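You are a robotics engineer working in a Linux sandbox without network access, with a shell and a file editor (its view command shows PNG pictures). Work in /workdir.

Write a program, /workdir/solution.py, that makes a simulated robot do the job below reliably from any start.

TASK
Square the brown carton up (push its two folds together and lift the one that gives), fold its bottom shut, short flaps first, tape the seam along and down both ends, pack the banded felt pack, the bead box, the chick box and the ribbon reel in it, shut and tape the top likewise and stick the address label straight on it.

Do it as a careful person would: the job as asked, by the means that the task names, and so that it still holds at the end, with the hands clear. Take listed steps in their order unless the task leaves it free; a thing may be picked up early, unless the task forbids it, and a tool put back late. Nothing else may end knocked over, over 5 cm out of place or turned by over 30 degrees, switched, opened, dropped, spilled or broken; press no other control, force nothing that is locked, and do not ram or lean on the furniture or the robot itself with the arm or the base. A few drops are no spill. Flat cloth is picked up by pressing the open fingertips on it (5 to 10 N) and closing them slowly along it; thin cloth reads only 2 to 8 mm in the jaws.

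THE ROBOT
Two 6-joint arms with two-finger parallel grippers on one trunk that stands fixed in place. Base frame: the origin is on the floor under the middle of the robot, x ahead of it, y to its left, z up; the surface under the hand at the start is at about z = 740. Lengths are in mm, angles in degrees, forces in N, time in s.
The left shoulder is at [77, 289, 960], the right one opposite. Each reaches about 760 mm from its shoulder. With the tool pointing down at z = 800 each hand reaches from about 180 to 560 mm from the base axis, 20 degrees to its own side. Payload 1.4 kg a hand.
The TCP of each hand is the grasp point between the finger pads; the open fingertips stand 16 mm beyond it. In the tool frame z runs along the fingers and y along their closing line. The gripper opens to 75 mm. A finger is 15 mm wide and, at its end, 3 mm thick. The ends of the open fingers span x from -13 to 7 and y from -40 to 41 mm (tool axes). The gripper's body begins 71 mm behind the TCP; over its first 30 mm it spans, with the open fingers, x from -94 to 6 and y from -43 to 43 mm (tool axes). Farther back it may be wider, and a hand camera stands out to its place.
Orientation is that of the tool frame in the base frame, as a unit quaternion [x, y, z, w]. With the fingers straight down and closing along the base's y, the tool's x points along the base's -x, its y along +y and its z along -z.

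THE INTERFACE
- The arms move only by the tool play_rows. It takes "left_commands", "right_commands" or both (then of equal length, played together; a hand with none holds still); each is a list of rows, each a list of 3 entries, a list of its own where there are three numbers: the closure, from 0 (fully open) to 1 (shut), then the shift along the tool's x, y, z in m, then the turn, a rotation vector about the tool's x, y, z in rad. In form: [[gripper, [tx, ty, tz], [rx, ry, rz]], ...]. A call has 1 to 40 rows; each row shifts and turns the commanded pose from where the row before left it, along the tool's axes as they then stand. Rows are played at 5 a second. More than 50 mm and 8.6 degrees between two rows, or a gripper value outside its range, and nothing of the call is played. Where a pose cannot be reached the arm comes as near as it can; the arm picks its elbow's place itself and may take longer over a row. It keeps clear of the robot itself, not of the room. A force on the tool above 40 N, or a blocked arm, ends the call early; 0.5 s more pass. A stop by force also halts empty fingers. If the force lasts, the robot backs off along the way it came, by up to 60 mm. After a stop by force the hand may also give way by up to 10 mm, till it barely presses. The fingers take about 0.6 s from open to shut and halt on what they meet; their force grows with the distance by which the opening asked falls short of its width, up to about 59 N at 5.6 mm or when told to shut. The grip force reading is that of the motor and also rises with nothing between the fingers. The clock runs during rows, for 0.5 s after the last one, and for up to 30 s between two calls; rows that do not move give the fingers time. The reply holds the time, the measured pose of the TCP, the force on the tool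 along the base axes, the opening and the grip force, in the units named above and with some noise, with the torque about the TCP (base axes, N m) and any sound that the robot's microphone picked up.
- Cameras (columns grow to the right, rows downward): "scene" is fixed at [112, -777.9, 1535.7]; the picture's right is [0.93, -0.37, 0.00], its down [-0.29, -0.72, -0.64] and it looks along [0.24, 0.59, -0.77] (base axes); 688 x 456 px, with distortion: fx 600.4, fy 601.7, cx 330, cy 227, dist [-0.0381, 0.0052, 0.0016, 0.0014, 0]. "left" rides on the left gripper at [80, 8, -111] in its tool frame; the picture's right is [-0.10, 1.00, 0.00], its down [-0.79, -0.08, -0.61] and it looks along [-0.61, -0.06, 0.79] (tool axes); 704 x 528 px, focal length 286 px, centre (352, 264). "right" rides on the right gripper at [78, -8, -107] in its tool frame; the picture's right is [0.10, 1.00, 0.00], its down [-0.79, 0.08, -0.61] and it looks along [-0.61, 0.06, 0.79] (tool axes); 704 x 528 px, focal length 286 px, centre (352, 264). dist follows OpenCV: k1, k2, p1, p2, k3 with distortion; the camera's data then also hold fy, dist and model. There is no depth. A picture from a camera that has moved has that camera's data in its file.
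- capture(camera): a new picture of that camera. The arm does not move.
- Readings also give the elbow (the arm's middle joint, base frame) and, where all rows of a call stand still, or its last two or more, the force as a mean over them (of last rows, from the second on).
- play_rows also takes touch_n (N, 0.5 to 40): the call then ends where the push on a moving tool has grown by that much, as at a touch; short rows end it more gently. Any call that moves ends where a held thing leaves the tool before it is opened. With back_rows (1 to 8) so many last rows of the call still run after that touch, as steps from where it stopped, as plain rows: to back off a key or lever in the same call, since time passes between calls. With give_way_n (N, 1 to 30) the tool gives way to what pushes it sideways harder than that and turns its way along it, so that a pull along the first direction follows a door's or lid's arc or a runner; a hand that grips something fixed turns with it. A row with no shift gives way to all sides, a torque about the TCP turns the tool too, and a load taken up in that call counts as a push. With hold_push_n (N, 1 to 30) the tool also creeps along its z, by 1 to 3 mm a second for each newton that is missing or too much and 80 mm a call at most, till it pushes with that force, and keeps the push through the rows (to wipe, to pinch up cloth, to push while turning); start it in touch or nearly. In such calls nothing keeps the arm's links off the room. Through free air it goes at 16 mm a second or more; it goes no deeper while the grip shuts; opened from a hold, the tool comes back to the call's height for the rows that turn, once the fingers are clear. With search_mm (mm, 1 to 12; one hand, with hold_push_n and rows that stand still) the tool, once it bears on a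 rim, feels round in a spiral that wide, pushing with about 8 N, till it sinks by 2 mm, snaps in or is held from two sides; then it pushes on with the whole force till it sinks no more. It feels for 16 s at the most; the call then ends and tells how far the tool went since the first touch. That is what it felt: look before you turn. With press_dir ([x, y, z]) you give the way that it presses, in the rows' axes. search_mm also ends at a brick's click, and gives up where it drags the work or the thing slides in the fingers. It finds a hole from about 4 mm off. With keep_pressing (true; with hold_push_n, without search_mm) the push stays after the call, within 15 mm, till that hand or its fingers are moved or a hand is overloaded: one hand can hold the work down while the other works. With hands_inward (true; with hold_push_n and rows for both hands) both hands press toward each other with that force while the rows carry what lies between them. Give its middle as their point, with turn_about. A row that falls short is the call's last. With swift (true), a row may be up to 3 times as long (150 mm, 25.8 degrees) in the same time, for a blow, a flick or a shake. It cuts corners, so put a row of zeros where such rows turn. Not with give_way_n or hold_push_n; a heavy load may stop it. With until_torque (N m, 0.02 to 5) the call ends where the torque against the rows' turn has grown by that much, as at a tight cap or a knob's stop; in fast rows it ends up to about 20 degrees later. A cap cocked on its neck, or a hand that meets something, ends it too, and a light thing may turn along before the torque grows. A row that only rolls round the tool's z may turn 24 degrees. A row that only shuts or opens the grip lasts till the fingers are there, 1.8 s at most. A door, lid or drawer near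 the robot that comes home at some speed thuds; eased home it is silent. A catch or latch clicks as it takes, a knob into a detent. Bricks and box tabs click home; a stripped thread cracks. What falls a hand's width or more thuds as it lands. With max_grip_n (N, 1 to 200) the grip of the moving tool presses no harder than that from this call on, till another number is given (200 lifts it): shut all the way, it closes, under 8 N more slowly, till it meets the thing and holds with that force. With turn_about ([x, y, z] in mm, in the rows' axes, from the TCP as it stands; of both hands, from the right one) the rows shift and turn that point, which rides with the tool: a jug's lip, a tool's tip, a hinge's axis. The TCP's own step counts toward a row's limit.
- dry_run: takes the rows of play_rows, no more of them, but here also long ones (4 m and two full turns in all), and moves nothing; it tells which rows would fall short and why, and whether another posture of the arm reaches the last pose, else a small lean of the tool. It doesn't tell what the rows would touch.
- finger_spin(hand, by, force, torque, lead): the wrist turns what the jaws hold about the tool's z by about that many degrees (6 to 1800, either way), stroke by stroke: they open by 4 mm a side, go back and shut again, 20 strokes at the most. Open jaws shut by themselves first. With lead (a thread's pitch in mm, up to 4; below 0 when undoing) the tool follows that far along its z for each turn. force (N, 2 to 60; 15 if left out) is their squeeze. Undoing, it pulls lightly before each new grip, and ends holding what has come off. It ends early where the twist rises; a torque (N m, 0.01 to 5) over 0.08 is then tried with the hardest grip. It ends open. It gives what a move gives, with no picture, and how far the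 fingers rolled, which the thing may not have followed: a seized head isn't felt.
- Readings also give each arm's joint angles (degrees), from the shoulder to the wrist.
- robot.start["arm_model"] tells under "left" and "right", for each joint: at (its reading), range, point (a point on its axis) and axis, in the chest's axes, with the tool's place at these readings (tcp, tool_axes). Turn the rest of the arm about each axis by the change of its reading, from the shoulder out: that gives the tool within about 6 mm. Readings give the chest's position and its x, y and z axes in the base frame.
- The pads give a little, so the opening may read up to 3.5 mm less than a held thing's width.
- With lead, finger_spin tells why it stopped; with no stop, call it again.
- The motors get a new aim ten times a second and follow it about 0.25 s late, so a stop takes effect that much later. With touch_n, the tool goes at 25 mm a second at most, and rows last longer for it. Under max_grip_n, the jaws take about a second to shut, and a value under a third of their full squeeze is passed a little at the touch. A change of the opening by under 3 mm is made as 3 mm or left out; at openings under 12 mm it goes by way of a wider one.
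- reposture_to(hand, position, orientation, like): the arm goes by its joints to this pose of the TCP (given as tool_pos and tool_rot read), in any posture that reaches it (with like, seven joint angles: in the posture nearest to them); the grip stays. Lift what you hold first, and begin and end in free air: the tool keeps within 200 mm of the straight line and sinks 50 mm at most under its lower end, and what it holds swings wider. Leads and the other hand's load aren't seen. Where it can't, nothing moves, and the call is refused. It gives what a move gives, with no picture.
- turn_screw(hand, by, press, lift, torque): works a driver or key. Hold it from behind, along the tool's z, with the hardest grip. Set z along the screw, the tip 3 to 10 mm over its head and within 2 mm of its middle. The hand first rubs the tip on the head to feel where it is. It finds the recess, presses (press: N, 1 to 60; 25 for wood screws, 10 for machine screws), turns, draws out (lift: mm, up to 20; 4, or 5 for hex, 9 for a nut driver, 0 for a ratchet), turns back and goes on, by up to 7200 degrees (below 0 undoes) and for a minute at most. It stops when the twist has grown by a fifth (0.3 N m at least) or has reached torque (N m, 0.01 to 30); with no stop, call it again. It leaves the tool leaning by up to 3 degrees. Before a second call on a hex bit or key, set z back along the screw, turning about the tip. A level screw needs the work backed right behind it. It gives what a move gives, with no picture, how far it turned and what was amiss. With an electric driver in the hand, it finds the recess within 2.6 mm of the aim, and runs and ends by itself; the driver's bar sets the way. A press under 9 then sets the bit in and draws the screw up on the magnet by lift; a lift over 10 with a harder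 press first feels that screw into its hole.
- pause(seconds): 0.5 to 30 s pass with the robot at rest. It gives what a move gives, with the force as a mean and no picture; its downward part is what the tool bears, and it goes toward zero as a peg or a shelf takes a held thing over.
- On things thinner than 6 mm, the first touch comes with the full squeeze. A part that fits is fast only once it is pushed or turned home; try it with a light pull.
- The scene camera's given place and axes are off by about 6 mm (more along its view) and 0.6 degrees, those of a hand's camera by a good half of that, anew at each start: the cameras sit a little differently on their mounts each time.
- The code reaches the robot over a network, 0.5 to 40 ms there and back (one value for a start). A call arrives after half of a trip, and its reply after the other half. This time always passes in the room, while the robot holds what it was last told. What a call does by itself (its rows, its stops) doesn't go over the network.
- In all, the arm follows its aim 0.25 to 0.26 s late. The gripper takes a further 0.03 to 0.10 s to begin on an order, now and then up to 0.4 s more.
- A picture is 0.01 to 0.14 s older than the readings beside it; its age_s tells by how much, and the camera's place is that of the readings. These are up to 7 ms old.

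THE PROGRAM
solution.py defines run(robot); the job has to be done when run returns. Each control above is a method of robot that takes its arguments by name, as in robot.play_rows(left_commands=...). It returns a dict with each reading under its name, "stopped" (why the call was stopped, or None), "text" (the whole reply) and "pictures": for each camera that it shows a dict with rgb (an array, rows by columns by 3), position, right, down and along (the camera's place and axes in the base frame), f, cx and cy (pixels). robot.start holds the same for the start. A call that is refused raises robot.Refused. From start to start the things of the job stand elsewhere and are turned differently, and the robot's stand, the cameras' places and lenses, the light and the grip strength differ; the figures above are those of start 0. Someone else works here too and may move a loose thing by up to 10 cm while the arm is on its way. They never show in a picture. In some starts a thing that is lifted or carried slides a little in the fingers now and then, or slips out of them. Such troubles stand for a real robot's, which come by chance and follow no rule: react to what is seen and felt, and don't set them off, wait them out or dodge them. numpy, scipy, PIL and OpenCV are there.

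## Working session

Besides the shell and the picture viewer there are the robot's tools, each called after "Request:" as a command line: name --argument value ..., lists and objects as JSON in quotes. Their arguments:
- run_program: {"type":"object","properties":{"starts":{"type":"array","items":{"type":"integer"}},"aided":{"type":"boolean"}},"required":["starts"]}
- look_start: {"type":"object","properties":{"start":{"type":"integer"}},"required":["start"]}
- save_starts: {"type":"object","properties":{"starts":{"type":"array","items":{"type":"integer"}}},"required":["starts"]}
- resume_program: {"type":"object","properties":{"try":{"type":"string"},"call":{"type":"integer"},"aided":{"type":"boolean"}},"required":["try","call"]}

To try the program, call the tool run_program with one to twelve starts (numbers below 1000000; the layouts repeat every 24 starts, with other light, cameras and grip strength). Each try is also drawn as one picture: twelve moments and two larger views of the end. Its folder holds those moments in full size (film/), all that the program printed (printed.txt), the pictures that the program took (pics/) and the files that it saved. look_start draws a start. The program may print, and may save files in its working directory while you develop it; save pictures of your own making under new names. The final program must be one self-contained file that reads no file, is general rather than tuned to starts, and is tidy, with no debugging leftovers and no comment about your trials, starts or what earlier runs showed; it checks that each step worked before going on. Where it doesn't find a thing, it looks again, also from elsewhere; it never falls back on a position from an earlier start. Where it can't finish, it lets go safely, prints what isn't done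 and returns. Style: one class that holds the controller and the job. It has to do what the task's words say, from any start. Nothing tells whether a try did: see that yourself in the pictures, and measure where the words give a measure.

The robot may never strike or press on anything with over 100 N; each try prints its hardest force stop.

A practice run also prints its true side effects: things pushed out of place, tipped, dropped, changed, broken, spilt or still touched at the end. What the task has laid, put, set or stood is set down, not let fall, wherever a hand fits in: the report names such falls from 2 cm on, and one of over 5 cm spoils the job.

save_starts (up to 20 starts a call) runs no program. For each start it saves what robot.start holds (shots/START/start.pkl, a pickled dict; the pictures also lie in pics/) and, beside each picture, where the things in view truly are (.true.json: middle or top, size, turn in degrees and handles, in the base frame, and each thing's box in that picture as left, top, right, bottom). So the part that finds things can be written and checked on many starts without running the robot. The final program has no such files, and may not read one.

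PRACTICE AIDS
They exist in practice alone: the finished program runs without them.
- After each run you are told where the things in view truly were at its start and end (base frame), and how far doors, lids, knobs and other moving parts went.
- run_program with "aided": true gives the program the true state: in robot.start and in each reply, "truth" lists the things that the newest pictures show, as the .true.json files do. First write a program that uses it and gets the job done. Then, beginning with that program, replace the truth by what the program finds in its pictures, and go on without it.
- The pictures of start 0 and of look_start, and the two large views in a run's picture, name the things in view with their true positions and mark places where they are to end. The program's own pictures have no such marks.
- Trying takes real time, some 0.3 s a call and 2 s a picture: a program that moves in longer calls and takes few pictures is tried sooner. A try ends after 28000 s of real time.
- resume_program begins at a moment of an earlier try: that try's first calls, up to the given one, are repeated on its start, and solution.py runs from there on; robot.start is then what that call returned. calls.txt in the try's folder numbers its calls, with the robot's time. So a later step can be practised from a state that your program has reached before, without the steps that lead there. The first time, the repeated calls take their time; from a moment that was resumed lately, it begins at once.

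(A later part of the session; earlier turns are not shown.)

```bash
cd /workdir; python3 tl.py 126 80 591 598; python3 tl.py 126 80 632 638;  python3 tl.py 126 80 672 678; python3 tl.py 126 80 712 720; python3 tl.py 126 80 754 760; for k in 73 74 75 92; do c=$(grep 'fit feeder 1' runs/126_start$k/log.txt | tail -1 | awk '{print $1}'); echo $k; python3 tl.py 126 $k $c $((c+6)); done; python3 vw.py 126 80 592:feeder 754:feeder
```

```text
591 1032 [-2.9 -104.2 45.8] z [0.17 0.89 -0.41] y [-0.00 -0.42 -0.91] F [-0.2 -0.2 0.0] w33.6 g0 [0.0 0.0 0.0 0.0 0.0 0.0 0.0 0.0 0.0] [562.0, 138.0, 815.0] -115.0 
592 1032 [-2.9 -104.2 45.8] z [0.17 0.89 -0.41] y [-0.00 -0.42 -0.91] F [-0.0 -0.1 0.0] w33.6 g0  [562.0, 138.0, 815.0] -115.0 
593 1033 [1.1 -106.9 41.3] z [0.19 0.89 -0.42] y [0.01 -0.43 -0.90] F [-0.9 -0.9 0.4] w33.6 g0  [562.0, 138.0, 815.0] -115.0 
594 1035 [1.3 -65.6 17.6] z [0.17 0.89 -0.41] y [-0.01 -0.42 -0.91] F [0.2 -0.0 -0.1] w33.6 g0  [562.0, 138.0, 815.0] -115.0 
595 1036 [1.0 -50.1 11.6] z [0.19 0.89 -0.41] y [0.00 -0.41 -0.91] F [2.5 8.6 -4.4] w33.6 g0  [562.0, 138.0, 815.0] -115.0 
596 1037 [1.3 -49.4 11.3] z [0.20 0.89 -0.41] y [0.02 -0.42 -0.91] F [2.0 8.3 -4.4] w33.3 g0  [562.0, 138.0, 816.0] -115.0 
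597 1038 [2.3 -56.4 -4.0] z [0.20 0.87 -0.45] y [0.03 -0.47 -0.88] F [0.0 2.5 1.1] w0.0 g42  [562.0, 138.0, 816.0] -115.0 
598 1041 [-3.5 -105.2 91.1] z [0.14 0.89 -0.43] y [-0.02 -0.43 -0.90] F [-4.3 -18.5 9.3] w0.0 g41  [562.0, 138.0, 815.0] -115.0 
632 1113 [4.0 -101.2 41.3] z [0.19 0.89 -0.42] y [0.00 -0.43 -0.90] F [-0.7 -1.3 0.8] w33.6 g0 [0.0 0.0 0.0 0.0 0.0 0.0 0.0 0.0 0.0] [562.0, 138.0, 815.0] -115.0 
633 1114 [0.3 -103.6 43.2] z [0.18 0.89 -0.42] y [-0.00 -0.42 -0.91] F [-0.3 -0.5 0.1] w33.6 g0  [562.0, 138.0, 815.0] -115.0 
634 1116 [-1.9 -64.2 16.8] z [0.17 0.89 -0.41] y [0.00 -0.42 -0.91] F [1.0 2.5 -1.2] w33.6 g0  [562.0, 138.0, 815.0] -115.0 
635 1117 [-2.6 -48.6 11.7] z [0.19 0.89 -0.41] y [0.01 -0.42 -0.91] F [3.3 11.6 -5.7] w33.6 g0  [562.0, 138.0, 815.0] -115.0 
636 1118 [-2.0 -48.0 11.4] z [0.19 0.89 -0.41] y [0.02 -0.42 -0.91] F [3.1 10.9 -5.2] w33.6 g0  [562.0, 138.0, 816.0] -115.0 
637 1119 [-0.7 -54.6 -3.5] z [0.19 0.87 -0.46] y [0.04 -0.47 -0.88] F [0.2 2.5 1.4] w0.0 g40  [563.0, 137.0, 816.0] -115.0 
638 1122 [-2.4 -100.9 90.7] z [0.14 0.89 -0.43] y [-0.03 -0.43 -0.90] F [-4.9 -21.2 10.3] w0.0 g40  [563.0, 137.0, 815.0] -115.0 
672 1194 [0.0 -98.9 42.6] z [0.18 0.89 -0.42] y [-0.01 -0.43 -0.90] F [-0.3 -0.6 0.5] w33.9 g0 [0.0 0.0 0.0 0.0 0.0 0.0 0.0 0.0 0.0] [563.0, 137.0, 815.0] -115.0 
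673 1195 [-0.5 -101.3 44.2] z [0.17 0.89 -0.41] y [-0.00 -0.42 -0.91] F [0.3 0.9 -0.5] w33.9 g0  [563.0, 137.0, 815.0] -115.0 
674 1197 [-1.0 -61.6 18.9] z [0.17 0.89 -0.41] y [-0.00 -0.42 -0.91] F [1.2 3.4 -1.7] w33.9 g0  [563.0, 137.0, 815.0] -115.0 
675 1198 [-1.1 -48.1 12.9] z [0.19 0.89 -0.41] y [0.01 -0.42 -0.91] F [4.1 13.6 -6.6] w33.9 g0  [563.0, 137.0, 815.0] -115.0 
676 1199 [-0.8 -47.4 12.2] z [0.21 0.89 -0.40] y [0.02 -0.42 -0.91] F [3.4 13.4 -6.7] w33.6 g0  [563.0, 137.0, 816.0] -115.0 
677 1200 [0.4 -53.4 -2.8] z [0.21 0.87 -0.45] y [0.04 -0.47 -0.88] F [0.2 2.3 1.0] w0.0 g46  [563.0, 136.0, 818.0] -114.0 
678 1204 [-3.5 -94.1 90.2] z [0.13 0.90 -0.43] y [-0.02 -0.43 -0.90] F [-5.5 -26.5 12.2] w0.0 g45  [563.0, 136.0, 815.0] -114.0 
712 1276 [1.7 -96.2 45.1] z [0.17 0.89 -0.41] y [-0.01 -0.42 -0.91] F [-0.2 -0.6 0.2] w34.7 g0 [0.0 0.0 0.0 0.0 0.0 0.0 0.0 0.0 0.0] [563.0, 136.0, 815.0] -114.0 
713 1277 [1.0 -98.6 42.8] z [0.18 0.89 -0.42] y [-0.00 -0.42 -0.91] F [-0.1 0.1 -0.1] w34.7 g0  [563.0, 136.0, 815.0] -114.0 
714 1279 [-1.0 -58.6 16.6] z [0.17 0.89 -0.42] y [0.01 -0.43 -0.90] F [0.8 2.8 -0.8] w34.7 g0  [563.0, 136.0, 815.0] -114.0 
715 1280 [-1.7 -48.0 13.2] z [0.21 0.89 -0.41] y [0.03 -0.43 -0.90] F [4.7 17.2 -8.0] w34.4 g0  [564.0, 136.0, 815.0] -114.0 
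717 1282 [-1.3 -48.2 13.5] z [0.22 0.89 -0.40] y [0.04 -0.42 -0.91] F [-4.0 -14.6 6.7] w34.4 g0  [564.0, 136.0, 818.0] -114.0 
718 1283 [-1.3 -48.3 13.5] z [0.22 0.89 -0.40] y [0.04 -0.42 -0.91] F [-0.3 -1.3 0.5] w34.4 g0  [564.0, 136.0, 818.0] -114.0 
719 1284 [-0.2 -39.7 11.8] z [0.20 0.89 -0.41] y [0.02 -0.42 -0.90] F [-6.2 -24.8 12.4] w0.0 g46  [564.0, 136.0, 815.0] -115.0 
720 1287 [-5.0 -84.2 88.4] z [0.10 0.90 -0.43] y [-0.05 -0.42 -0.90] F [-6.2 -36.7 17.0] w0.0 g45  [564.0, 136.0, 815.0] -115.0 
754 1359 [2.7 -93.9 46.3] z [0.18 0.89 -0.42] y [-0.00 -0.42 -0.91] F [-0.5 -1.0 0.6] w34.4 g0 [0.0 0.0 0.0 0.0 0.0 0.0 0.0 0.0 0.0] [564.0, 136.0, 815.0] -115.0 
755 1360 [0.5 -98.0 42.5] z [0.17 0.89 -0.42] y [0.00 -0.43 -0.90] F [-0.3 -0.5 0.6] w34.4 g0  [564.0, 136.0, 815.0] -115.0 
756 1362 [-2.6 -59.8 14.1] z [0.18 0.89 -0.42] y [-0.01 -0.42 -0.91] F [1.0 3.5 -1.5] w34.4 g0  [564.0, 136.0, 815.0] -115.0 
757 1363 [-2.6 -36.7 4.6] z [0.18 0.89 -0.41] y [-0.01 -0.42 -0.91] F [1.1 3.2 -1.8] w34.4 g0  [564.0, 136.0, 815.0] -115.0 
758 1363 [-0.8 -34.5 4.4] z [0.17 0.89 -0.42] y [0.00 -0.42 -0.91] F [0.2 0.4 -0.2] w34.4 g0  [564.0, 136.0, 815.0] -115.0 
759 1365 [-0.9 -33.8 4.4] z [0.17 0.89 -0.42] y [0.01 -0.42 -0.91] F [-0.1 -0.6 0.1] w0.3 g59  [565.0, 135.0, 824.0] -114.0 
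760 1369 [-0.2 -107.5 94.3] z [0.17 0.89 -0.42] y [0.01 -0.43 -0.90] F [-1.4 -4.4 2.3] w0.3 g59  [490.0, 166.0, 890.0] -115.0 
73
590 1046 [3.9 -104.1 43.1] z [-0.16 0.89 -0.43] y [-0.01 0.43 0.90] F [-0.0 -0.3 0.4] w33.5 g0 [0.0 0.0 0.0 0.0 0.0 0.0 0.0 0.0 0.0] [588.0, 155.0, 815.0] -90.0 
591 1046 [2.2 -106.4 42.9] z [-0.17 0.89 -0.42] y [0.01 0.42 0.91] F [-0.2 -0.3 -0.0] w33.5 g0  [588.0, 155.0, 815.0] -90.0 
592 1048 [-2.0 -67.6 16.3] z [-0.18 0.89 -0.42] y [0.01 0.42 0.91] F [-0.1 1.1 -0.7] w33.5 g0  [588.0, 155.0, 815.0] -90.0 
593 1050 [-1.5 -45.0 5.6] z [-0.18 0.89 -0.41] y [0.01 0.42 0.91] F [-0.1 1.2 -0.9] w33.5 g0  [588.0, 155.0, 815.0] -90.0 
594 1050 [-0.6 -42.1 5.8] z [-0.18 0.89 -0.42] y [-0.00 0.42 0.91] F [0.3 -0.2 0.2] w33.5 g0  [588.0, 155.0, 815.0] -90.0 
595 1051 [0.3 -40.4 8.7] z [-0.17 0.90 -0.40] y [-0.01 0.41 0.91] F [-0.0 -0.7 -0.5] w0.3 g51  [589.0, 155.0, 823.0] -90.0 
596 1055 [0.7 -117.8 93.9] z [-0.17 0.89 -0.42] y [-0.00 0.42 0.91] F [0.4 -2.7 1.1] w0.3 g50  [503.0, 155.0, 883.0] -90.0 
74
559 983 [3.1 -101.5 50.8] z [0.01 0.87 -0.50] y [-0.01 0.50 0.87] F [0.0 -0.8 0.4] w34.0 g0 [0.0 0.0 0.0 0.0 0.0 0.0 0.0 0.0 0.0] [555.0, 149.0, 815.0] -106.0 
560 984 [1.2 -104.0 47.2] z [-0.00 0.86 -0.51] y [-0.00 0.51 0.86] F [0.7 -2.0 1.2] w34.0 g0  [555.0, 149.0, 815.0] -106.0 
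561 986 [0.2 -66.2 19.7] z [-0.00 0.87 -0.50] y [0.01 0.50 0.87] F [-0.7 3.2 -1.9] w34.0 g0  [555.0, 149.0, 815.0] -106.0 
562 987 [-0.0 -44.3 8.5] z [0.00 0.87 -0.50] y [0.00 0.50 0.87] F [-0.8 3.7 -2.1] w34.0 g0  [555.0, 149.0, 815.0] -106.0 
563 988 [0.1 -42.7 6.7] z [-0.00 0.87 -0.50] y [-0.00 0.50 0.87] F [0.0 0.3 -0.3] w34.0 g0  [555.0, 149.0, 815.0] -106.0 
564 989 [0.5 -40.3 16.4] z [-0.01 0.88 -0.47] y [-0.01 0.47 0.88] F [-0.7 4.2 -3.1] w0.1 g52  [562.0, 146.0, 827.0] -106.0 
565 993 [0.0 -113.2 104.5] z [0.00 0.87 -0.49] y [0.00 0.49 0.87] F [1.0 -5.6 2.6] w0.1 g52  [483.0, 170.0, 891.0] -107.0 
75
565 1041 [1.8 -106.5 46.2] z [0.18 0.89 -0.42] y [-0.01 0.43 0.90] F [-0.1 0.2 0.1] w34.6 g0 [0.0 0.0 0.0 0.0 0.0 0.0 0.0 0.0 0.0] [488.0, 55.0, 815.0] -90.0 
566 1042 [-0.5 -107.9 43.8] z [0.18 0.89 -0.42] y [0.01 0.43 0.90] F [-0.0 1.1 -0.2] w34.6 g0  [488.0, 55.0, 815.0] -90.0 
567 1044 [-0.9 -68.0 15.2] z [0.16 0.89 -0.42] y [0.00 0.42 0.91] F [0.6 2.7 -1.2] w34.6 g0  [488.0, 55.0, 815.0] -90.0 
568 1045 [-0.4 -44.9 4.1] z [0.16 0.89 -0.42] y [0.00 0.42 0.91] F [0.5 1.9 -1.0] w34.6 g0  [488.0, 55.0, 815.0] -90.0 
569 1046 [0.0 -42.8 3.1] z [0.17 0.89 -0.42] y [0.00 0.42 0.91] F [0.1 -0.9 0.5] w34.6 g0  [488.0, 55.0, 815.0] -90.0 
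570 1047 [0.5 -40.6 8.1] z [0.17 0.90 -0.40] y [-0.01 0.41 0.91] F [0.3 -0.1 -0.7] w0.0 g49  [489.0, 55.0, 823.0] -90.0 
571 1051 [2.3 -115.6 97.0] z [0.18 0.89 -0.41] y [-0.00 0.42 0.91] F [-1.0 -5.4 1.6] w0.0 g49  [407.0, 52.0, 887.0] -91.0 
92
541 959 [5.9 -101.2 55.5] z [0.36 0.81 -0.46] y [-0.02 0.50 0.87] F [-0.3 -0.4 0.3] w34.2 g0 [0.0 0.0 0.0 0.0 0.0 0.0 0.0 0.0 0.0] [588.0, 55.0, 815.0] -90.0 
542 965 [1.6 -107.9 42.7] z [0.18 0.89 -0.41] y [-0.01 -0.42 -0.91] F [-0.3 -0.3 -0.1] w34.2 g0  [588.0, 55.0, 815.0] -90.0 
543 967 [-2.3 -68.5 13.6] z [0.17 0.89 -0.42] y [-0.00 -0.43 -0.90] F [2.1 4.2 -2.2] w34.2 g0  [588.0, 55.0, 815.0] -90.0 
544 968 [-1.4 -44.1 6.8] z [0.17 0.89 -0.41] y [0.00 -0.42 -0.91] F [1.9 4.0 -2.2] w34.2 g0  [588.0, 55.0, 815.0] -90.0 
545 969 [0.0 -43.2 4.3] z [0.17 0.89 -0.42] y [0.00 -0.42 -0.91] F [-0.1 -0.3 -0.0] w34.2 g0  [588.0, 55.0, 815.0] -90.0 
546 970 [0.1 -41.8 9.4] z [0.18 0.90 -0.40] y [0.01 -0.41 -0.91] F [0.8 1.7 -1.3] w0.0 g55  [590.0, 55.0, 823.0] -90.0 
547 974 [-0.7 -118.3 92.5] z [0.17 0.89 -0.42] y [-0.00 -0.43 -0.90] F [-2.6 -4.7 2.4] w0.0 g55  [505.0, 55.0, 880.0] -90.0 
```

View /workdir/v/o.png

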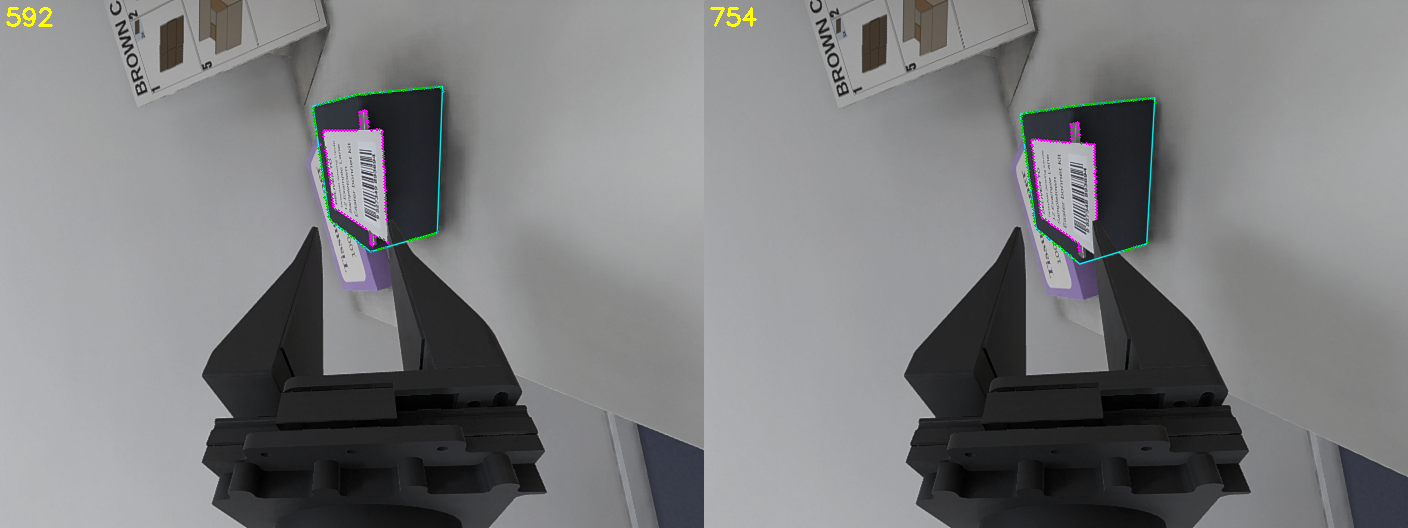

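```bash
cd /workdir; python3 - <<'E'
from ed import *
sub(85,'"opening": 34','"opening": 50')
E
ls -d runs/*/v003.pkl | sed 's/runs.//; s/.v003.pkl//' | tr '\n' ' '; df -h . | tail -1
cat > /tmp/a.py <<'E'
import sys; sys.path.insert(0,'/workdir')
from per import *
def own(v,opening):
    balls=hand_balls(opening); local=(balls[:,:3]-v.mount[0])@v.mount[1]
    m=np.zeros(v.value.shape,np.uint8)
    for (x,y,z),r in zip(local,balls[:,3]):
        if z>r+10: cv2.circle(m,np.int32(v.middle+v.focal*vec(x,y)/z).tolist(),int(v.focal*(r+6)/z),1,-1)
    return m
I=[]
for r,k,c,w in((126,76,5,75),(126,76,24,75),(126,80,592,34),(126,73,590,34),(126,74,5,75),(126,82,24,75),(126,91,5,75),(126,95,24,75)):
    D=pickle.load(open('/workdir/runs/%d_start%d/v%03d.pkl'%(r,k,c),'rb')); v=View(D['hand'],D['q'],D['pic'],150)
    im=np.ascontiguousarray(D['pic']['rgb'][...,::-1]); cv2.drawContours(im,cv2.findContours(own(v,w),cv2.RETR_LIST,1)[0],-1,(0,255,0),2); I.append(im)
sheet(I,4,scale=.6)
E
python3 /tmp/a.py
```

```text
085_start1 086_start1 086_start14 086_start3 086_start5 088_start1 088_start14 088_start3 088_start5 101_start1 101_start13 101_start16 101_start3 105_start15 105_start17 105_start18 105_start19 105_start20 105_start21 105_start22 105_start23 107_start15 107_start16 107_start19 107_start20 107_start21 107_start22 107_start48 107_start49 107_start50 107_start52 107_start53 107_start54 115_start15 115_start51 115_start55 115_start56 115_start57 115_start58 115_start59 115_start60 115_start61 115_start62 115_start65 115_start66 119_start51 119_start56 119_start58 119_start63 119_start64 119_start66 119_start67 119_start68 119_start69 119_start70 119_start71 119_start72 126_start73 126_start74 126_start75 126_start76 126_start80 126_start82 126_start84 126_start87 126_start90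 126_start91 126_start92 126_start95 /dev/vda        252G   27G   55G  33% /
```

View /workdir/v/o.png

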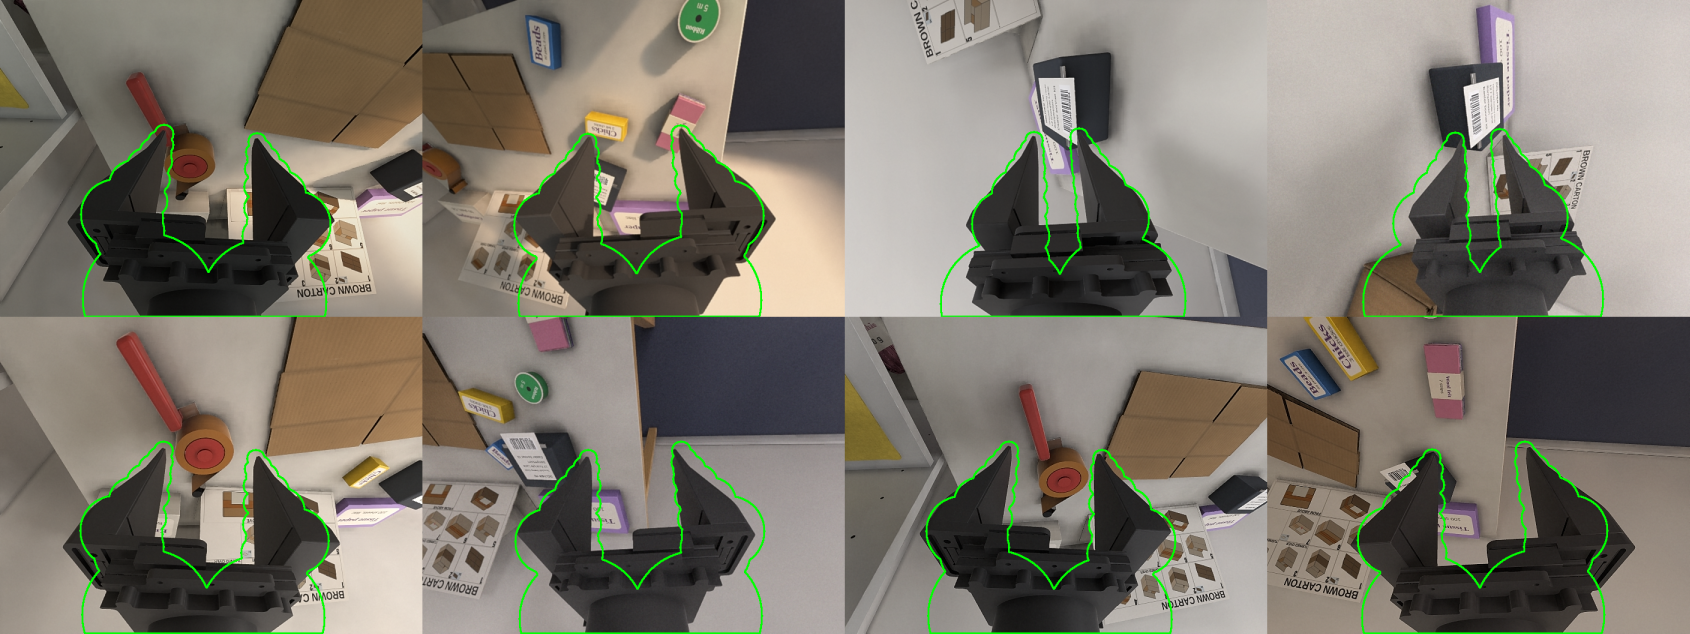

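```bash
cd /workdir; cp -r src /tmp/src_126; python3 - <<'E'
from ed import *
sub(28,'"feeder": (200, 225, 0.09, 0.32, 0.62)','"feeder": (0, 360, -1, 0.36, 0.44)',
'''    def __init__(self, hand, q, picture, white):
        self.hand, self.q, self.focal, self.middle = hand, q, picture["f"], vec(picture["cx"], picture["cy"]) - 0.5''',
'''    def __init__(self, hand, q, picture, white, own=False):
        self.hand, self.q, self.own = hand, q, own
        self.focal, self.middle = picture["f"], vec(picture["cx"], picture["cy"]) - 0.5''',
'''        first, last, pale, strong, bright = COLOURS[colour]
        mask = ((self.hue - first) % 360 < last - first) & (pale < self.saturation) & (self.saturation < strong)
        return cv2.morphologyEx(np.uint8(mask & (0.07 < self.value) & (self.value < bright)), cv2.MORPH_OPEN, np.ones((3, 3)))''',
'''        """Where a colour shows; the feeder is as dark as the camera's own hand, which is therefore left out."""
        first, last, pale, strong, bright = COLOURS[colour]
        mask = ((self.hue - first) % 360 < last - first) & (pale < self.saturation) & (self.saturation < strong)
        mask &= (self.value < bright) & (np.logical_not(self.own) if colour == "feeder" else self.value > 0.07)
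        return cv2.morphologyEx(np.uint8(mask), cv2.MORPH_OPEN, np.ones((3, 3)))''',
'''def fingertip_hint(views):''','''def silhouette(views):
    """Where a camera's own open hand shows: it is what stays dark in its views."""
    dark = np.percentile([view.value for view in views], 70, axis=0) < 0.55
    parts = cv2.connectedComponents(np.uint8(dark))[1]
    return cv2.dilate(np.uint8(parts == np.bincount(parts[-60:].ravel())[1:].argmax() + 1), np.ones((9, 9))) > 0


def fingertip_hint(views):''')
sub(30,'self.white, self.places = {}, {}','self.white, self.own, self.places = {}, dict.fromkeys(SIDE, False), {}')
sub(35,'return View(hand, self.angles(hand), picture, self.white[hand])','return View(hand, self.angles(hand), picture, self.white[hand], self.own[hand])',
'''        hints = [fingertip_hint([view for view in views if view.hand == hand]) for hand in SIDE]
''','''        hints = [fingertip_hint([view for view in views if view.hand == hand]) for hand in SIDE]
        self.own = {hand: silhouette([view for view in views if view.hand == hand]) for hand in SIDE}
        for view in views:
            view.own = self.own[view.hand]
''')
E
cat > fd.py <<'E'
"fd.py part nparts : feeder finding on saved surveys"
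import sys; sys.path.insert(0,'/workdir')
from per import *
def surveys():
    S={}
    for f in sorted(glob.glob('/workdir/runs/1*/v003.pkl')): S[int(f.split('start')[1].split('/')[0])]=os.path.dirname(f)
    return S
def load_survey(d):
    n=int([l for l in open(d+'/log.txt') if ' survey ' in l][0].split()[0]); g=Dev(None,None,at=1); V=[]; T={}
    for f in sorted(glob.glob(d+'/v0*.pkl')):
        if int(f[-7:-4])>n: break
        D=pickle.load(open(f,'rb')); h=D['hand']; g.call=lambda *a,**k:dict(pictures={h:D['pic']}); g.angles=lambda hh:D['q']
        V.append(Packer.view(g,h)); T.update({t['name']:t for t in D['truth'] or []})
    del g.call,g.angles
    return g,V,T,n
def truth(T):
    P={}
    for n,m in NAMES.items():
        if m in T:
            t=T[m]; p=A(*t['centre'][:2],t['yaw']); R=turn(Z,t['yaw'])[:2,:2]
            if n=='gun': p[:2]+=R@A(141.5,-49.5)
            if n=='feeder': p[:2]+=R@A(0,30)
            P[n]=p
    return P
if __name__=='__main__':
    S=surveys(); ks=sorted(S)[int(sys.argv[1])::int(sys.argv[2])] if len(sys.argv)==3 else list(map(int,sys.argv[3:]))
    for k in ks:
        t=time.time(); g,V,T,n=load_survey(S[k]); g.verbose=False; r=Packer.survey(g,V); P=truth(T)
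        off=np.median([g.places[n][:2]-P[n][:2] for n in P if n!='flat carton'],0)
        print(k,' '.join('%s %.2f %s'%(n[:4],r[n],f0(np.r_[g.places[n][:2]-P[n][:2]-off,(g.places[n][2]-P[n][2]+90)%180-90 if n!='ribbon reel' else 0]) if n in P and (n=='feeder' or np.linalg.norm(g.places[n][:2]-P[n][:2]-off)>9) else '') for n in r),f0(g.corner),'%.0fs'%(time.time()-t))
E
export OMP_NUM_THREADS=1 OPENBLAS_NUM_THREADS=1; python3 fd.py 0 0 76 80 95 73
```

```text
76 flat 0.97  gun 0.90  feed 0.55 [-541 284 27] ribb 0.94  felt 0.78  bead 0.93  chic 0.76  [256 384] 12s
80 flat 0.99  gun 0.97  feed 0.80 [-1 -0 -0] ribb 0.96  felt 0.99  bead 0.95  chic 0.77  [192 336] 12s
95 flat 0.96  gun 0.98  feed 0.42 [-453 198 -24] ribb 0.96  felt 0.99  bead 0.87  chic 0.85  [260 288] 13s
73 flat 0.99  gun 0.98  feed 0.34 [-512 275 8] ribb 0.90  felt 0.98  bead 0.76  chic 0.77  [264 380] 12s
```

```bash
cd /workdir; python3 - <<'E'
from ed import *
sub(35,'''        grid = np.stack(np.meshgrid(*[np.arange(-80, 81)''','''        if self.corner is not None:
            share[((MAP[..., :2] - self.corner) * vec(1, -1)).min(-1) < 0] = 0
        grid = np.stack(np.meshgrid(*[np.arange(-80, 81)''')
cut(35,'''        self.calibration = self.error
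        models = {name: rigid''',None,'''        self.calibration, self.corner = self.error, None
        places = {name: self.right_way_round(views, place), **{name: self.find(views, name)[1] for name in ("gun", *GOODS)}}
        bare = self.from_above(views, [np.uint8((view.saturation < 0.12) & (view.value > 0.55)) for view in views], 0) > 0.6
        covered = block_gaps(MAP, [footprint(block) for name, place in places.items() for block in bulk(name, place).values()]) < 0
        self.corner = table_corner(cv2.morphologyEx(np.uint8(bare | covered), cv2.MORPH_CLOSE, np.ones((15, 15))))
        models = {name: rigid_model(name, place) for name, place in {**places, "feeder": self.find(views, "feeder")[1]}.items()}
        self.calibration = dict.fromkeys(SIDE, np.zeros(15))
        for name, (place, _) in self.fit(views, models, UNKNOWN, GATES[2:], hints).items():
            self.note(name, place)
        self.calibration = self.error
        return {name: self.match(views, model["colour"], model["shape"](self.places[name])) for name, model in models.items()}
''')
E
export OMP_NUM_THREADS=1 OPENBLAS_NUM_THREADS=1; python3 fd.py 0 2 > /tmp/o1 2>&1 & python3 fd.py 1 2 > /tmp/o2 2>&1; wait; cat /tmp/o1 /tmp/o2 | sort -n
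```

```text
1 flat 0.99  gun 0.98  felt 0.98  bead 0.69  chic 0.71  ribb 0.88  feed 0.81 [-1 1 0] [256 380] 12s
3 flat 0.99  gun 0.99  felt 0.98  bead 0.76  chic 0.80  ribb 0.96  feed 0.32 [-407 282 -3] [144 280] 13s
13 flat 0.99  gun 0.97  felt 0.98  bead 0.78  chic 0.75  ribb 0.95  feed 0.66 [-2 1 1] [192 384] 12s
15 flat 0.97  gun 0.98  felt 0.98  bead 0.78  chic 0.83  ribb 0.92  feed 0.77 [-1 0 1] [296 228] 12s
16 flat 0.97  gun 0.96  felt 0.96  bead 0.90  chic 0.76  ribb 0.94  feed 0.66 [-1 -2 85] [300 276] 11s
17 flat 0.99  gun 0.96  felt 0.98  bead 0.81  chic 0.75  ribb 0.94  feed 0.82 [-0 1 -0] [256 328] 11s
18 flat 0.97  gun 0.96  felt 0.99  bead 0.90  chic 0.95  ribb 0.85  feed 0.77 [-1 0 0] [140 324] 11s
19 flat 0.99  gun 0.97  felt 0.89  bead 0.75  chic 0.62  ribb 0.86  feed 0.69 [0 2 1] [296 456] 11s
20 flat 0.96  gun 0.98  felt 0.98  bead 0.83  chic 0.83  ribb 0.92  feed 0.81 [-0 -1 -0] [236 276] 11s
21 flat 0.99  gun 0.99  felt 0.98  bead 0.79  chic 0.90  ribb 0.92  feed 0.69 [-1 -1 -1] [192 328] 10s
22 flat 0.96  gun 0.98  felt 0.99  bead 0.91  chic 0.86  ribb 0.98  feed 0.77 [-2 1 1] [236 280] 11s
23 flat 0.97  gun 0.97  felt 0.98  bead 0.87  chic 0.82  ribb 0.95  feed 0.67 [-2 1 1] [256 288] 11s
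48 flat 0.99  gun 0.99  felt 0.91  bead 0.91  chic 0.85  ribb 0.94  feed 0.67 [0 -0 0] [148 328] 11s
49 flat 0.99  gun 0.97  felt 0.98  bead 0.67  chic 0.78  ribb 0.87  feed 0.81 [-1 1 1] [260 380] 10s
50 flat 0.99  gun 0.95  felt 0.97  bead 0.73  chic 0.85  ribb 0.90  feed 0.78 [-1 0 1] [208 336] 11s
51 flat 0.99  gun 0.98  felt 0.97  bead 0.72  chic 0.87  ribb 0.94  feed 0.39 [-418 5 6] [144 280] 11s
52 flat 0.99  gun 0.95  felt 0.85  bead 0.91  chic 0.81  ribb 0.95  feed 0.66 [-2 1 1] [244 380] 10s
53 flat 0.99  gun 0.97  felt 0.98  bead 0.84  chic 0.79  ribb 0.96  feed 0.68 [-1 -1 -0] [296 376] 10s
54 flat 0.99  gun 0.94  felt 0.98  bead 0.81  chic 0.75  ribb 0.96  feed 0.70 [-1 1 1] [240 332] 10s
55 flat 0.92  gun 0.92  felt 0.93  bead 0.82  chic 0.77  ribb 0.85  feed 0.72 [-2 0 0] [244 320] 10s
56 flat 0.98  gun 0.98  felt 0.98  bead 0.94  chic 0.76  ribb 0.95  feed 0.62 [-0 0 -0] [192 336] 10s
57 flat 0.98  gun 0.95  felt 0.96  bead 0.88  chic 0.68  ribb 0.94  feed 0.70 [-0 0 1] [196 380] 10s
58 flat 0.98  gun 0.94  felt 0.97  bead 0.58  chic 0.86  ribb 0.96  feed 0.79 [-2 0 1] [136 232] 10s
59 flat 0.95  gun 0.97 [11 1 1] felt 0.97  bead 0.89  chic 0.74  ribb 0.92  feed 0.76 [-4 1 1] [296 336] 10s
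60 flat 0.98  gun 0.96  felt 0.97  bead 0.88  chic 0.89  ribb 0.95  feed 0.75 [-1 1 1] [148 228] 10s
61 flat 0.99  gun 0.97  felt 0.97  bead 0.82  chic 0.77  ribb 0.94  feed 0.75 [-1 -1 1] [192 384] 10s
62 flat 0.96  gun 0.97 [8 7 2] felt 0.98  bead 0.59  chic 0.82  ribb 0.96  feed 0.74 [0 1 0] [292 232] 10s
63 flat 0.97  gun 0.98  felt 0.98  bead 0.81  chic 0.78  ribb 0.95  feed 0.59 [-2 -0 1] [300 228] 10s
64 flat 0.97  gun 0.95  felt 0.97  bead 0.87  chic 0.78  ribb 0.91  feed 0.69 [-1 -4 89] [308 272] 10s
65 flat 0.99  gun 0.96  felt 0.99  bead 0.82  chic 0.74  ribb 0.92  feed 0.65 [0 0 -0] [252 328] 10s
66 flat 0.97  gun 0.96  felt 0.97  bead 0.85  chic 0.95  ribb 0.91  feed 0.72 [-1 -2 0] [140 328] 11s
67 flat 0.98  gun 0.98  felt 0.89  bead 0.75  chic 0.73  ribb 0.85  feed 0.76 [0 3 1] [300 456] 11s
68 flat 0.97  gun 0.99  felt 0.98  bead 0.83  chic 0.82  ribb 0.92  feed 0.75 [-0 -2 -1] [240 276] 11s
69 flat 0.99  gun 0.97  felt 0.99  bead 0.79  chic 0.90  ribb 0.93  feed 0.74 [-1 0 -0] [192 328] 12s
70 flat 0.96  gun 0.99  felt 0.98  bead 0.92  chic 0.87  ribb 0.98  feed 0.83 [-2 1 1] [232 280] 11s
71 flat 0.97  gun 0.97  felt 0.98  bead 0.85  chic 0.83  ribb 0.94  feed 0.79 [-1 1 1] [260 284] 11s
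72 flat 0.99  gun 0.99  felt 0.98  bead 0.92  chic 0.82  ribb 0.91  feed 0.48 [-414 153 1] [144 328] 12s
73 flat 0.99  gun 0.98  felt 0.99  bead 0.76  chic 0.77  ribb 0.91  feed 0.80 [-1 0 0] [260 380] 11s
74 flat 0.99  gun 0.95  felt 0.98  bead 0.79  chic 0.85  ribb 0.90  feed 0.73 [-1 -0 1] [212 384] 10s
75 flat 0.99  gun 0.98  felt 0.98  bead 0.77  chic 0.82  ribb 0.94  feed 0.52 [-421 165 90] [136 280] 11s
76 flat 0.97  gun 0.90  felt 0.79  bead 0.93  chic 0.76  ribb 0.95  feed 0.11 [-57 -70 72] [248 384] 11s
80 flat 0.99  gun 0.97  felt 0.99  bead 0.95  chic 0.77  ribb 0.96  feed 0.80 [-1 -0 -0] [188 332] 11s
82 flat 0.98  gun 0.95 [9 7 2] felt 0.97  bead 0.53  chic 0.86  ribb 0.95  feed 0.65 [-2 1 1] [140 232] 11s
84 flat 0.98  gun 0.98  felt 0.98  bead 0.88  chic 0.91  ribb 0.95  feed 0.68 [-1 1 1] [144 232] 11s
87 flat 0.98  gun 0.97  felt 0.99  bead 0.81  chic 0.85  ribb 0.96  feed 0.69 [-1 -1 86] [296 228] 10s
90 flat 0.97  gun 0.98  felt 0.98  bead 0.76  chic 0.96  ribb 0.90  feed 0.64 [-0 -2 0] [136 324] 10s
91 flat 0.98  gun 0.98  felt 0.89  bead 0.84  chic 0.59  ribb 0.85  feed 0.81 [-0 2 1] [292 456] 10s
92 flat 0.97  gun 0.98  felt 0.98  bead 0.83  chic 0.88  ribb 0.84  feed 0.82 [0 -1 -0] [240 276] 10s
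95 flat 0.96  gun 0.98  felt 0.99  bead 0.87  chic 0.85  ribb 0.96  feed 0.63 [-0 3 -70] [256 284] 10s
```

```bash
cd /workdir; cat > /tmp/a.py <<'E'
import sys; sys.path.insert(0,'/workdir')
from fd import *
S=surveys(); rows=[]
for k in map(int,sys.argv[1:]):
    g,V,T,n=load_survey(S[k]); st=pickle.load(open(S[k]+'/state/%d.pk'%n,'rb')); g.error=g.calibration=st['calibration']; P=truth(T)
    off=np.median([st['places'][m][:2]-P[m][:2] for m in GOODS if m in P and m in st['places']],0) if st['places'] else A(7,7)
    own={h:silhouette([v for v in V if v.hand==h]) for h in SIDE}
    for v in V: v.own=own[v.hand]
    c=A(*P['feeder'][:2]+off,790); I=[]
    for v in V:
        p=v.pixels(c,g.error[v.hand]); o,ax=v.camera(g.error[v.hand])
        if 10<p[0]<694 and 10<p[1]<518 and (c-o)@ax[:,2]>50 and not v.own[int(p[1]),int(p[0])]:
            s=286/((c-o)@ax[:,2])*220/160; M=np.array([[s,0,p[0]-80*s],[0,s,p[1]-80*s]])
            im=np.uint8(np.clip(v.rgb*150,0,255))[...,::-1].copy(); cv2.drawContours(im,cv2.findContours(v.mask('feeder'),cv2.RETR_LIST,1)[0],-1,(0,255,0),1)
            I.append(cv2.warpAffine(im,M,(160,160),flags=cv2.INTER_LINEAR|cv2.WARP_INVERSE_MAP))
    sh=g.from_above(V,[v.patches('feeder') for v in V],68)
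    I=[cv2.resize(cv2.cvtColor(np.uint8(sh*255)[::-1,::-1],cv2.COLOR_GRAY2BGR),(274,160))]+I[:9]; I+=[I[-1]*0]*(10-len(I)); rows.append(np.hstack(I))
cv2.imwrite('/workdir/v/o.png',np.vstack(rows))
E
python3 /tmp/a.py 76 3 95 16 87 73
```

```text
(no output)
```

View /workdir/v/o.png

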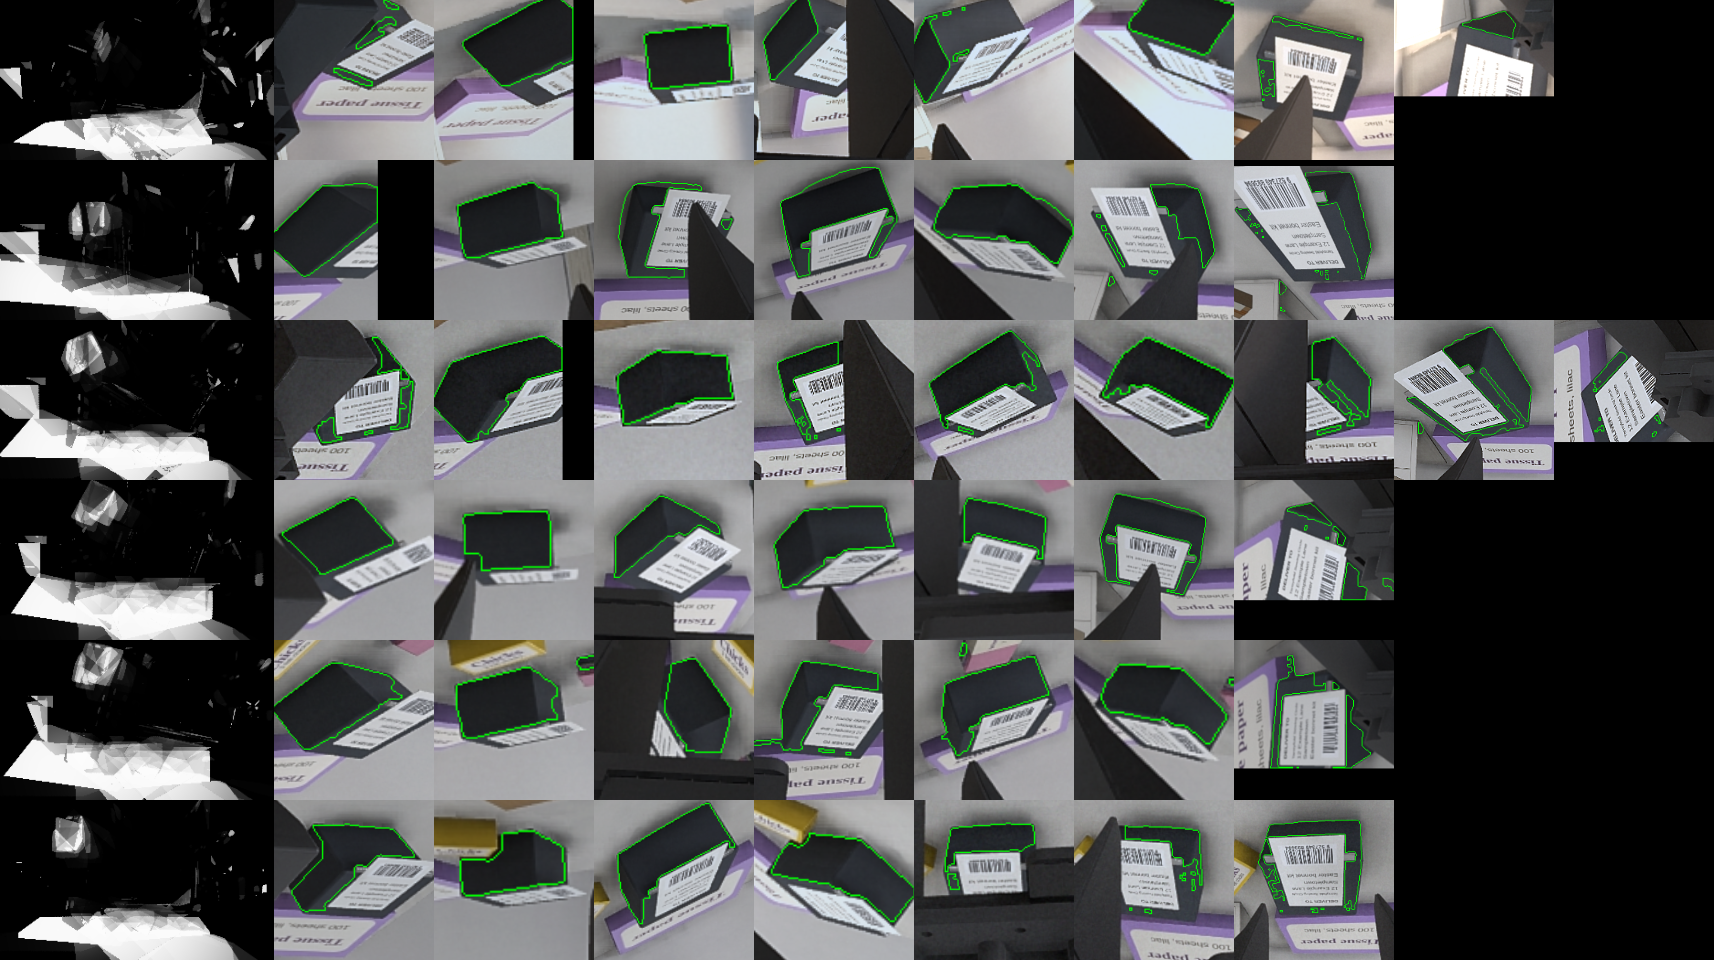

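```bash
cd /workdir; python3 - <<'E'
from ed import *
cut(28,'''# What the things look like''','FEEDER, LABEL, LABEL_PLACE','''# What the coloured things look like: hue and saturation, from and to.
COLOURS = {"carton": (22, 40, 0.27, 0.8), "gun": (-10, 12, 0.42, 1), "felt pack": (312, 348, 0.2, 0.6),
           "bead box": (205, 222, 0.4, 1), "chick box": (40, 60, 0.5, 1), "ribbon reel": (115, 160, 0.3, 1)}
''')
cut(28,'''        """Where a colour shows; the feeder''','''    def patches''','''        """Where a colour shows; the feeder is what is dark beside its surroundings and isn't the camera's own hand."""
        if colour == "feeder":
            brightest = cv2.blur(cv2.dilate(self.value, np.ones((61, 61))), (21, 21))
            mask = (self.value < np.maximum(0.46 * brightest, 0.4)) & (self.saturation < 0.34) & np.logical_not(self.own)
        else:
            first, last, pale, strong = COLOURS[colour]
            mask = ((self.hue - first) % 360 < last - first) & (pale < self.saturation) & (self.saturation < strong) & (self.value > 0.07)
        return cv2.morphologyEx(np.uint8(mask), cv2.MORPH_OPEN, np.ones((3, 3)))

''')
sub(35,'''            share[((MAP[..., :2] - self.corner) * vec(1, -1)).min(-1) < 0] = 0''','''            share[(MAP[..., 0] < max(self.corner[0], BEAM[0][0] + BEAM[2][0])) | (MAP[..., 1] > self.corner[1])] = 0''')
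sub(30,'"beam": (vec(50, 0, 820), np.eye(3), vec(115, 495, 55)), "mast"','"beam": BEAM, "mast"','block_gaps(tips, [self.blocks["beam"]])','block_gaps(tips, [BEAM])')
sub(10,'''STROKE = 75.0''','''BEAM = np.array([50.0, 0.0, 820.0]), np.eye(3), np.array([115.0, 495.0, 55.0])
STROKE = 75.0''')
E
python3 /tmp/a.py 76 3 95 16 87 73
```

```text
(no output)
```

View /workdir/v/o.png

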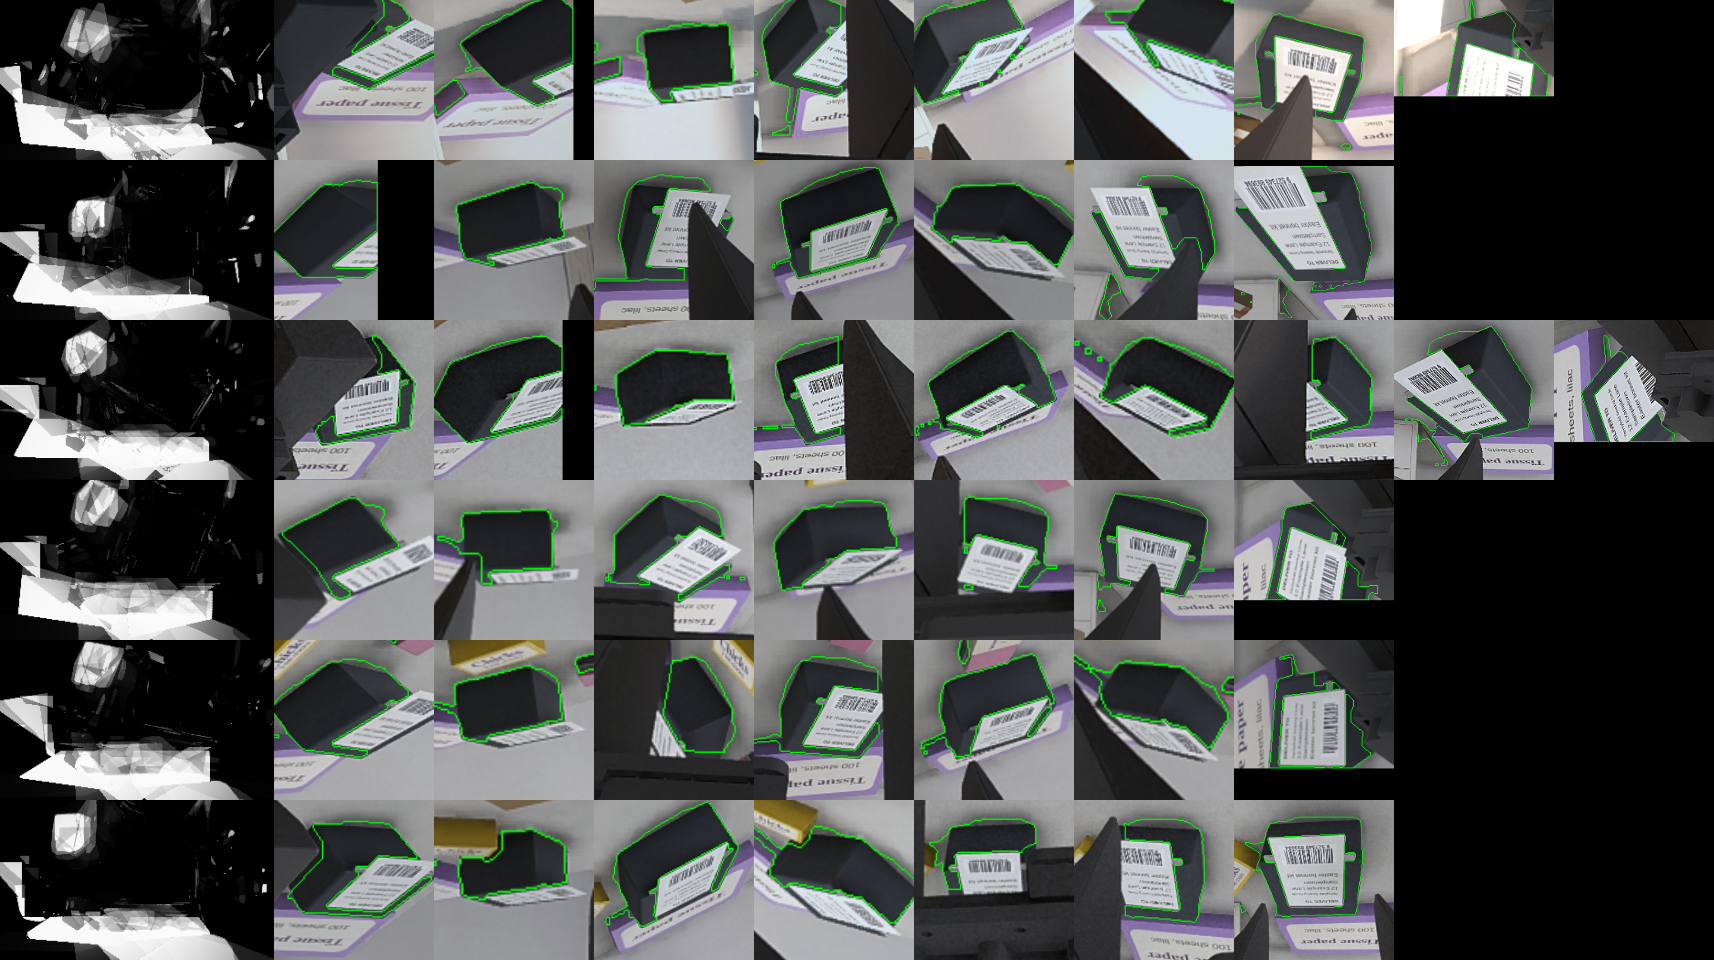

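```bash
cd /workdir; python3 - <<'E'
from ed import *
cut(35,'''        turns = (0, 45, 90, 135) if name''','''    def right_way_round''','''        turns = (0, 45, 90, 135) if name.endswith("box") else (0, -30, 30) if name == "feeder" else (0,)
        fits = []
        for place in self.search(views, name):
            fits.append(self.best_fit(views, rigid_model(name, place), [deg * Z for deg in turns]))
            if fits[-1][0] > FAIR_MATCH:
                break
        score, place = max(fits, key=lambda fit: fit[0])
        if name == "feeder":  # it is nearly square, and its label comes out toward the robot
            return self.best_fit(views, rigid_model(name, vec(*place[:2], (place[2] + 135) % 90 - 135)), [0 * Z])
        return score, place

''')
sub(85,'''        ways = self.approach("feeder", lambda: {hand: way and {**way, "opening": 50} for hand, way in planner().items()})
        self.follow(ways, [1])''','''        ways = self.approach("feeder", lambda: {hand: way and {**way, "opening": STROKE} for hand, way in planner().items()})
        self.follow(ways, [1], opening=50)''')
E
export OMP_NUM_THREADS=1 OPENBLAS_NUM_THREADS=1; python3 fd.py 0 2 > /tmp/o1 2>&1 & python3 fd.py 1 2 > /tmp/o2 2>&1; wait; cat /tmp/o1 /tmp/o2 | sort -n | sed -E 's/ flat.*feed//' | paste - - -
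```

```text
1 0.89 [-1 1 0] [256 380] 10s	3 0.79 [0 0 -0] [144 280] 11s	13 0.85 [-2 1 1] [192 384] 11s
15 0.85 [-0 -0 0] [296 228] 11s	16 0.83 [-1 -1 0] [300 276] 10s	17 0.92 [-0 1 -0] [256 328] 10s
18 0.85 [-1 -0 0] [140 324] 11s	19 0.91 [0 2 2] [296 456] 10s	20 0.88 [-0 -1 -1] [236 276] 11s
21 0.86 [-1 0 -0] [192 328] 11s	22 0.88 [-2 0 1] [236 280] 11s	23 0.91 [-1 1 1] [256 288] 11s
48 0.81 [1 -1 -0] [148 328] 12s	49 0.87 [-1 1 1] [260 380] 11s	50 0.82 [-0 -0 1] [208 336] 11s
51 0.81 [0 1 -0] [144 280] 11s	52 0.86 [-2 1 1] [244 380] 11s	53 0.90 [-1 -0 0] [296 376] 11s
54 0.87 [-0 1 1] [240 332] 11s	55 0.79 [-2 0 1] [244 320] 11s	56 0.87 [-2 1 0] [192 336] 11s
57 0.82 [-0 1 1] [196 380] 12s	58 0.73 [-1 0 1] [136 232] 12s	59 0.88 [-4 1 1] [296 336] 11s
60 0.78 [-1 0 1] [148 228] 12s	61 0.86 [-0 -1 1] [192 384] 12s	62 0.79 [0 1 1] [292 232] 11s
63 0.86 [-2 -0 1] [300 228] 11s	64 0.87 [-1 0 0] [308 272] 10s	65 0.92 [-0 1 0] [252 328] 11s
66 0.85 [-0 -1 0] [140 328] 10s	67 0.89 [-1 3 2] [300 456] 10s	68 0.85 [0 -2 -0] [240 276] 10s
69 0.82 [-0 1 -0] [192 328] 11s	70 0.88 [-2 1 1] [232 280] 10s	71 0.90 [-0 1 1] [260 284] 10s
72 0.82 [1 0 0] [144 328] 11s	73 0.92 [-1 0 0] [260 380] 10s	74 0.84 [0 0 0] [212 384] 10s
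75 0.81 [0 0 -0] [136 280] 10s	76 0.78 [-2 1 1] [248 384] 10s	80 0.87 [-0 -0 -0] [188 332] 10s
82 0.72 [-1 1 1] [140 232] 9s	84 0.79 [-0 0 1] [144 232] 10s	87 0.84 [-1 0 1] [296 228] 9s
90 0.87 [-0 -1 -0] [136 324] 9s	91 0.91 [-0 2 1] [292 456] 9s	92 0.83 [1 -1 -1] [240 276] 9s
95 0.90 [-0 -1 0] [256 284] 10s		
```

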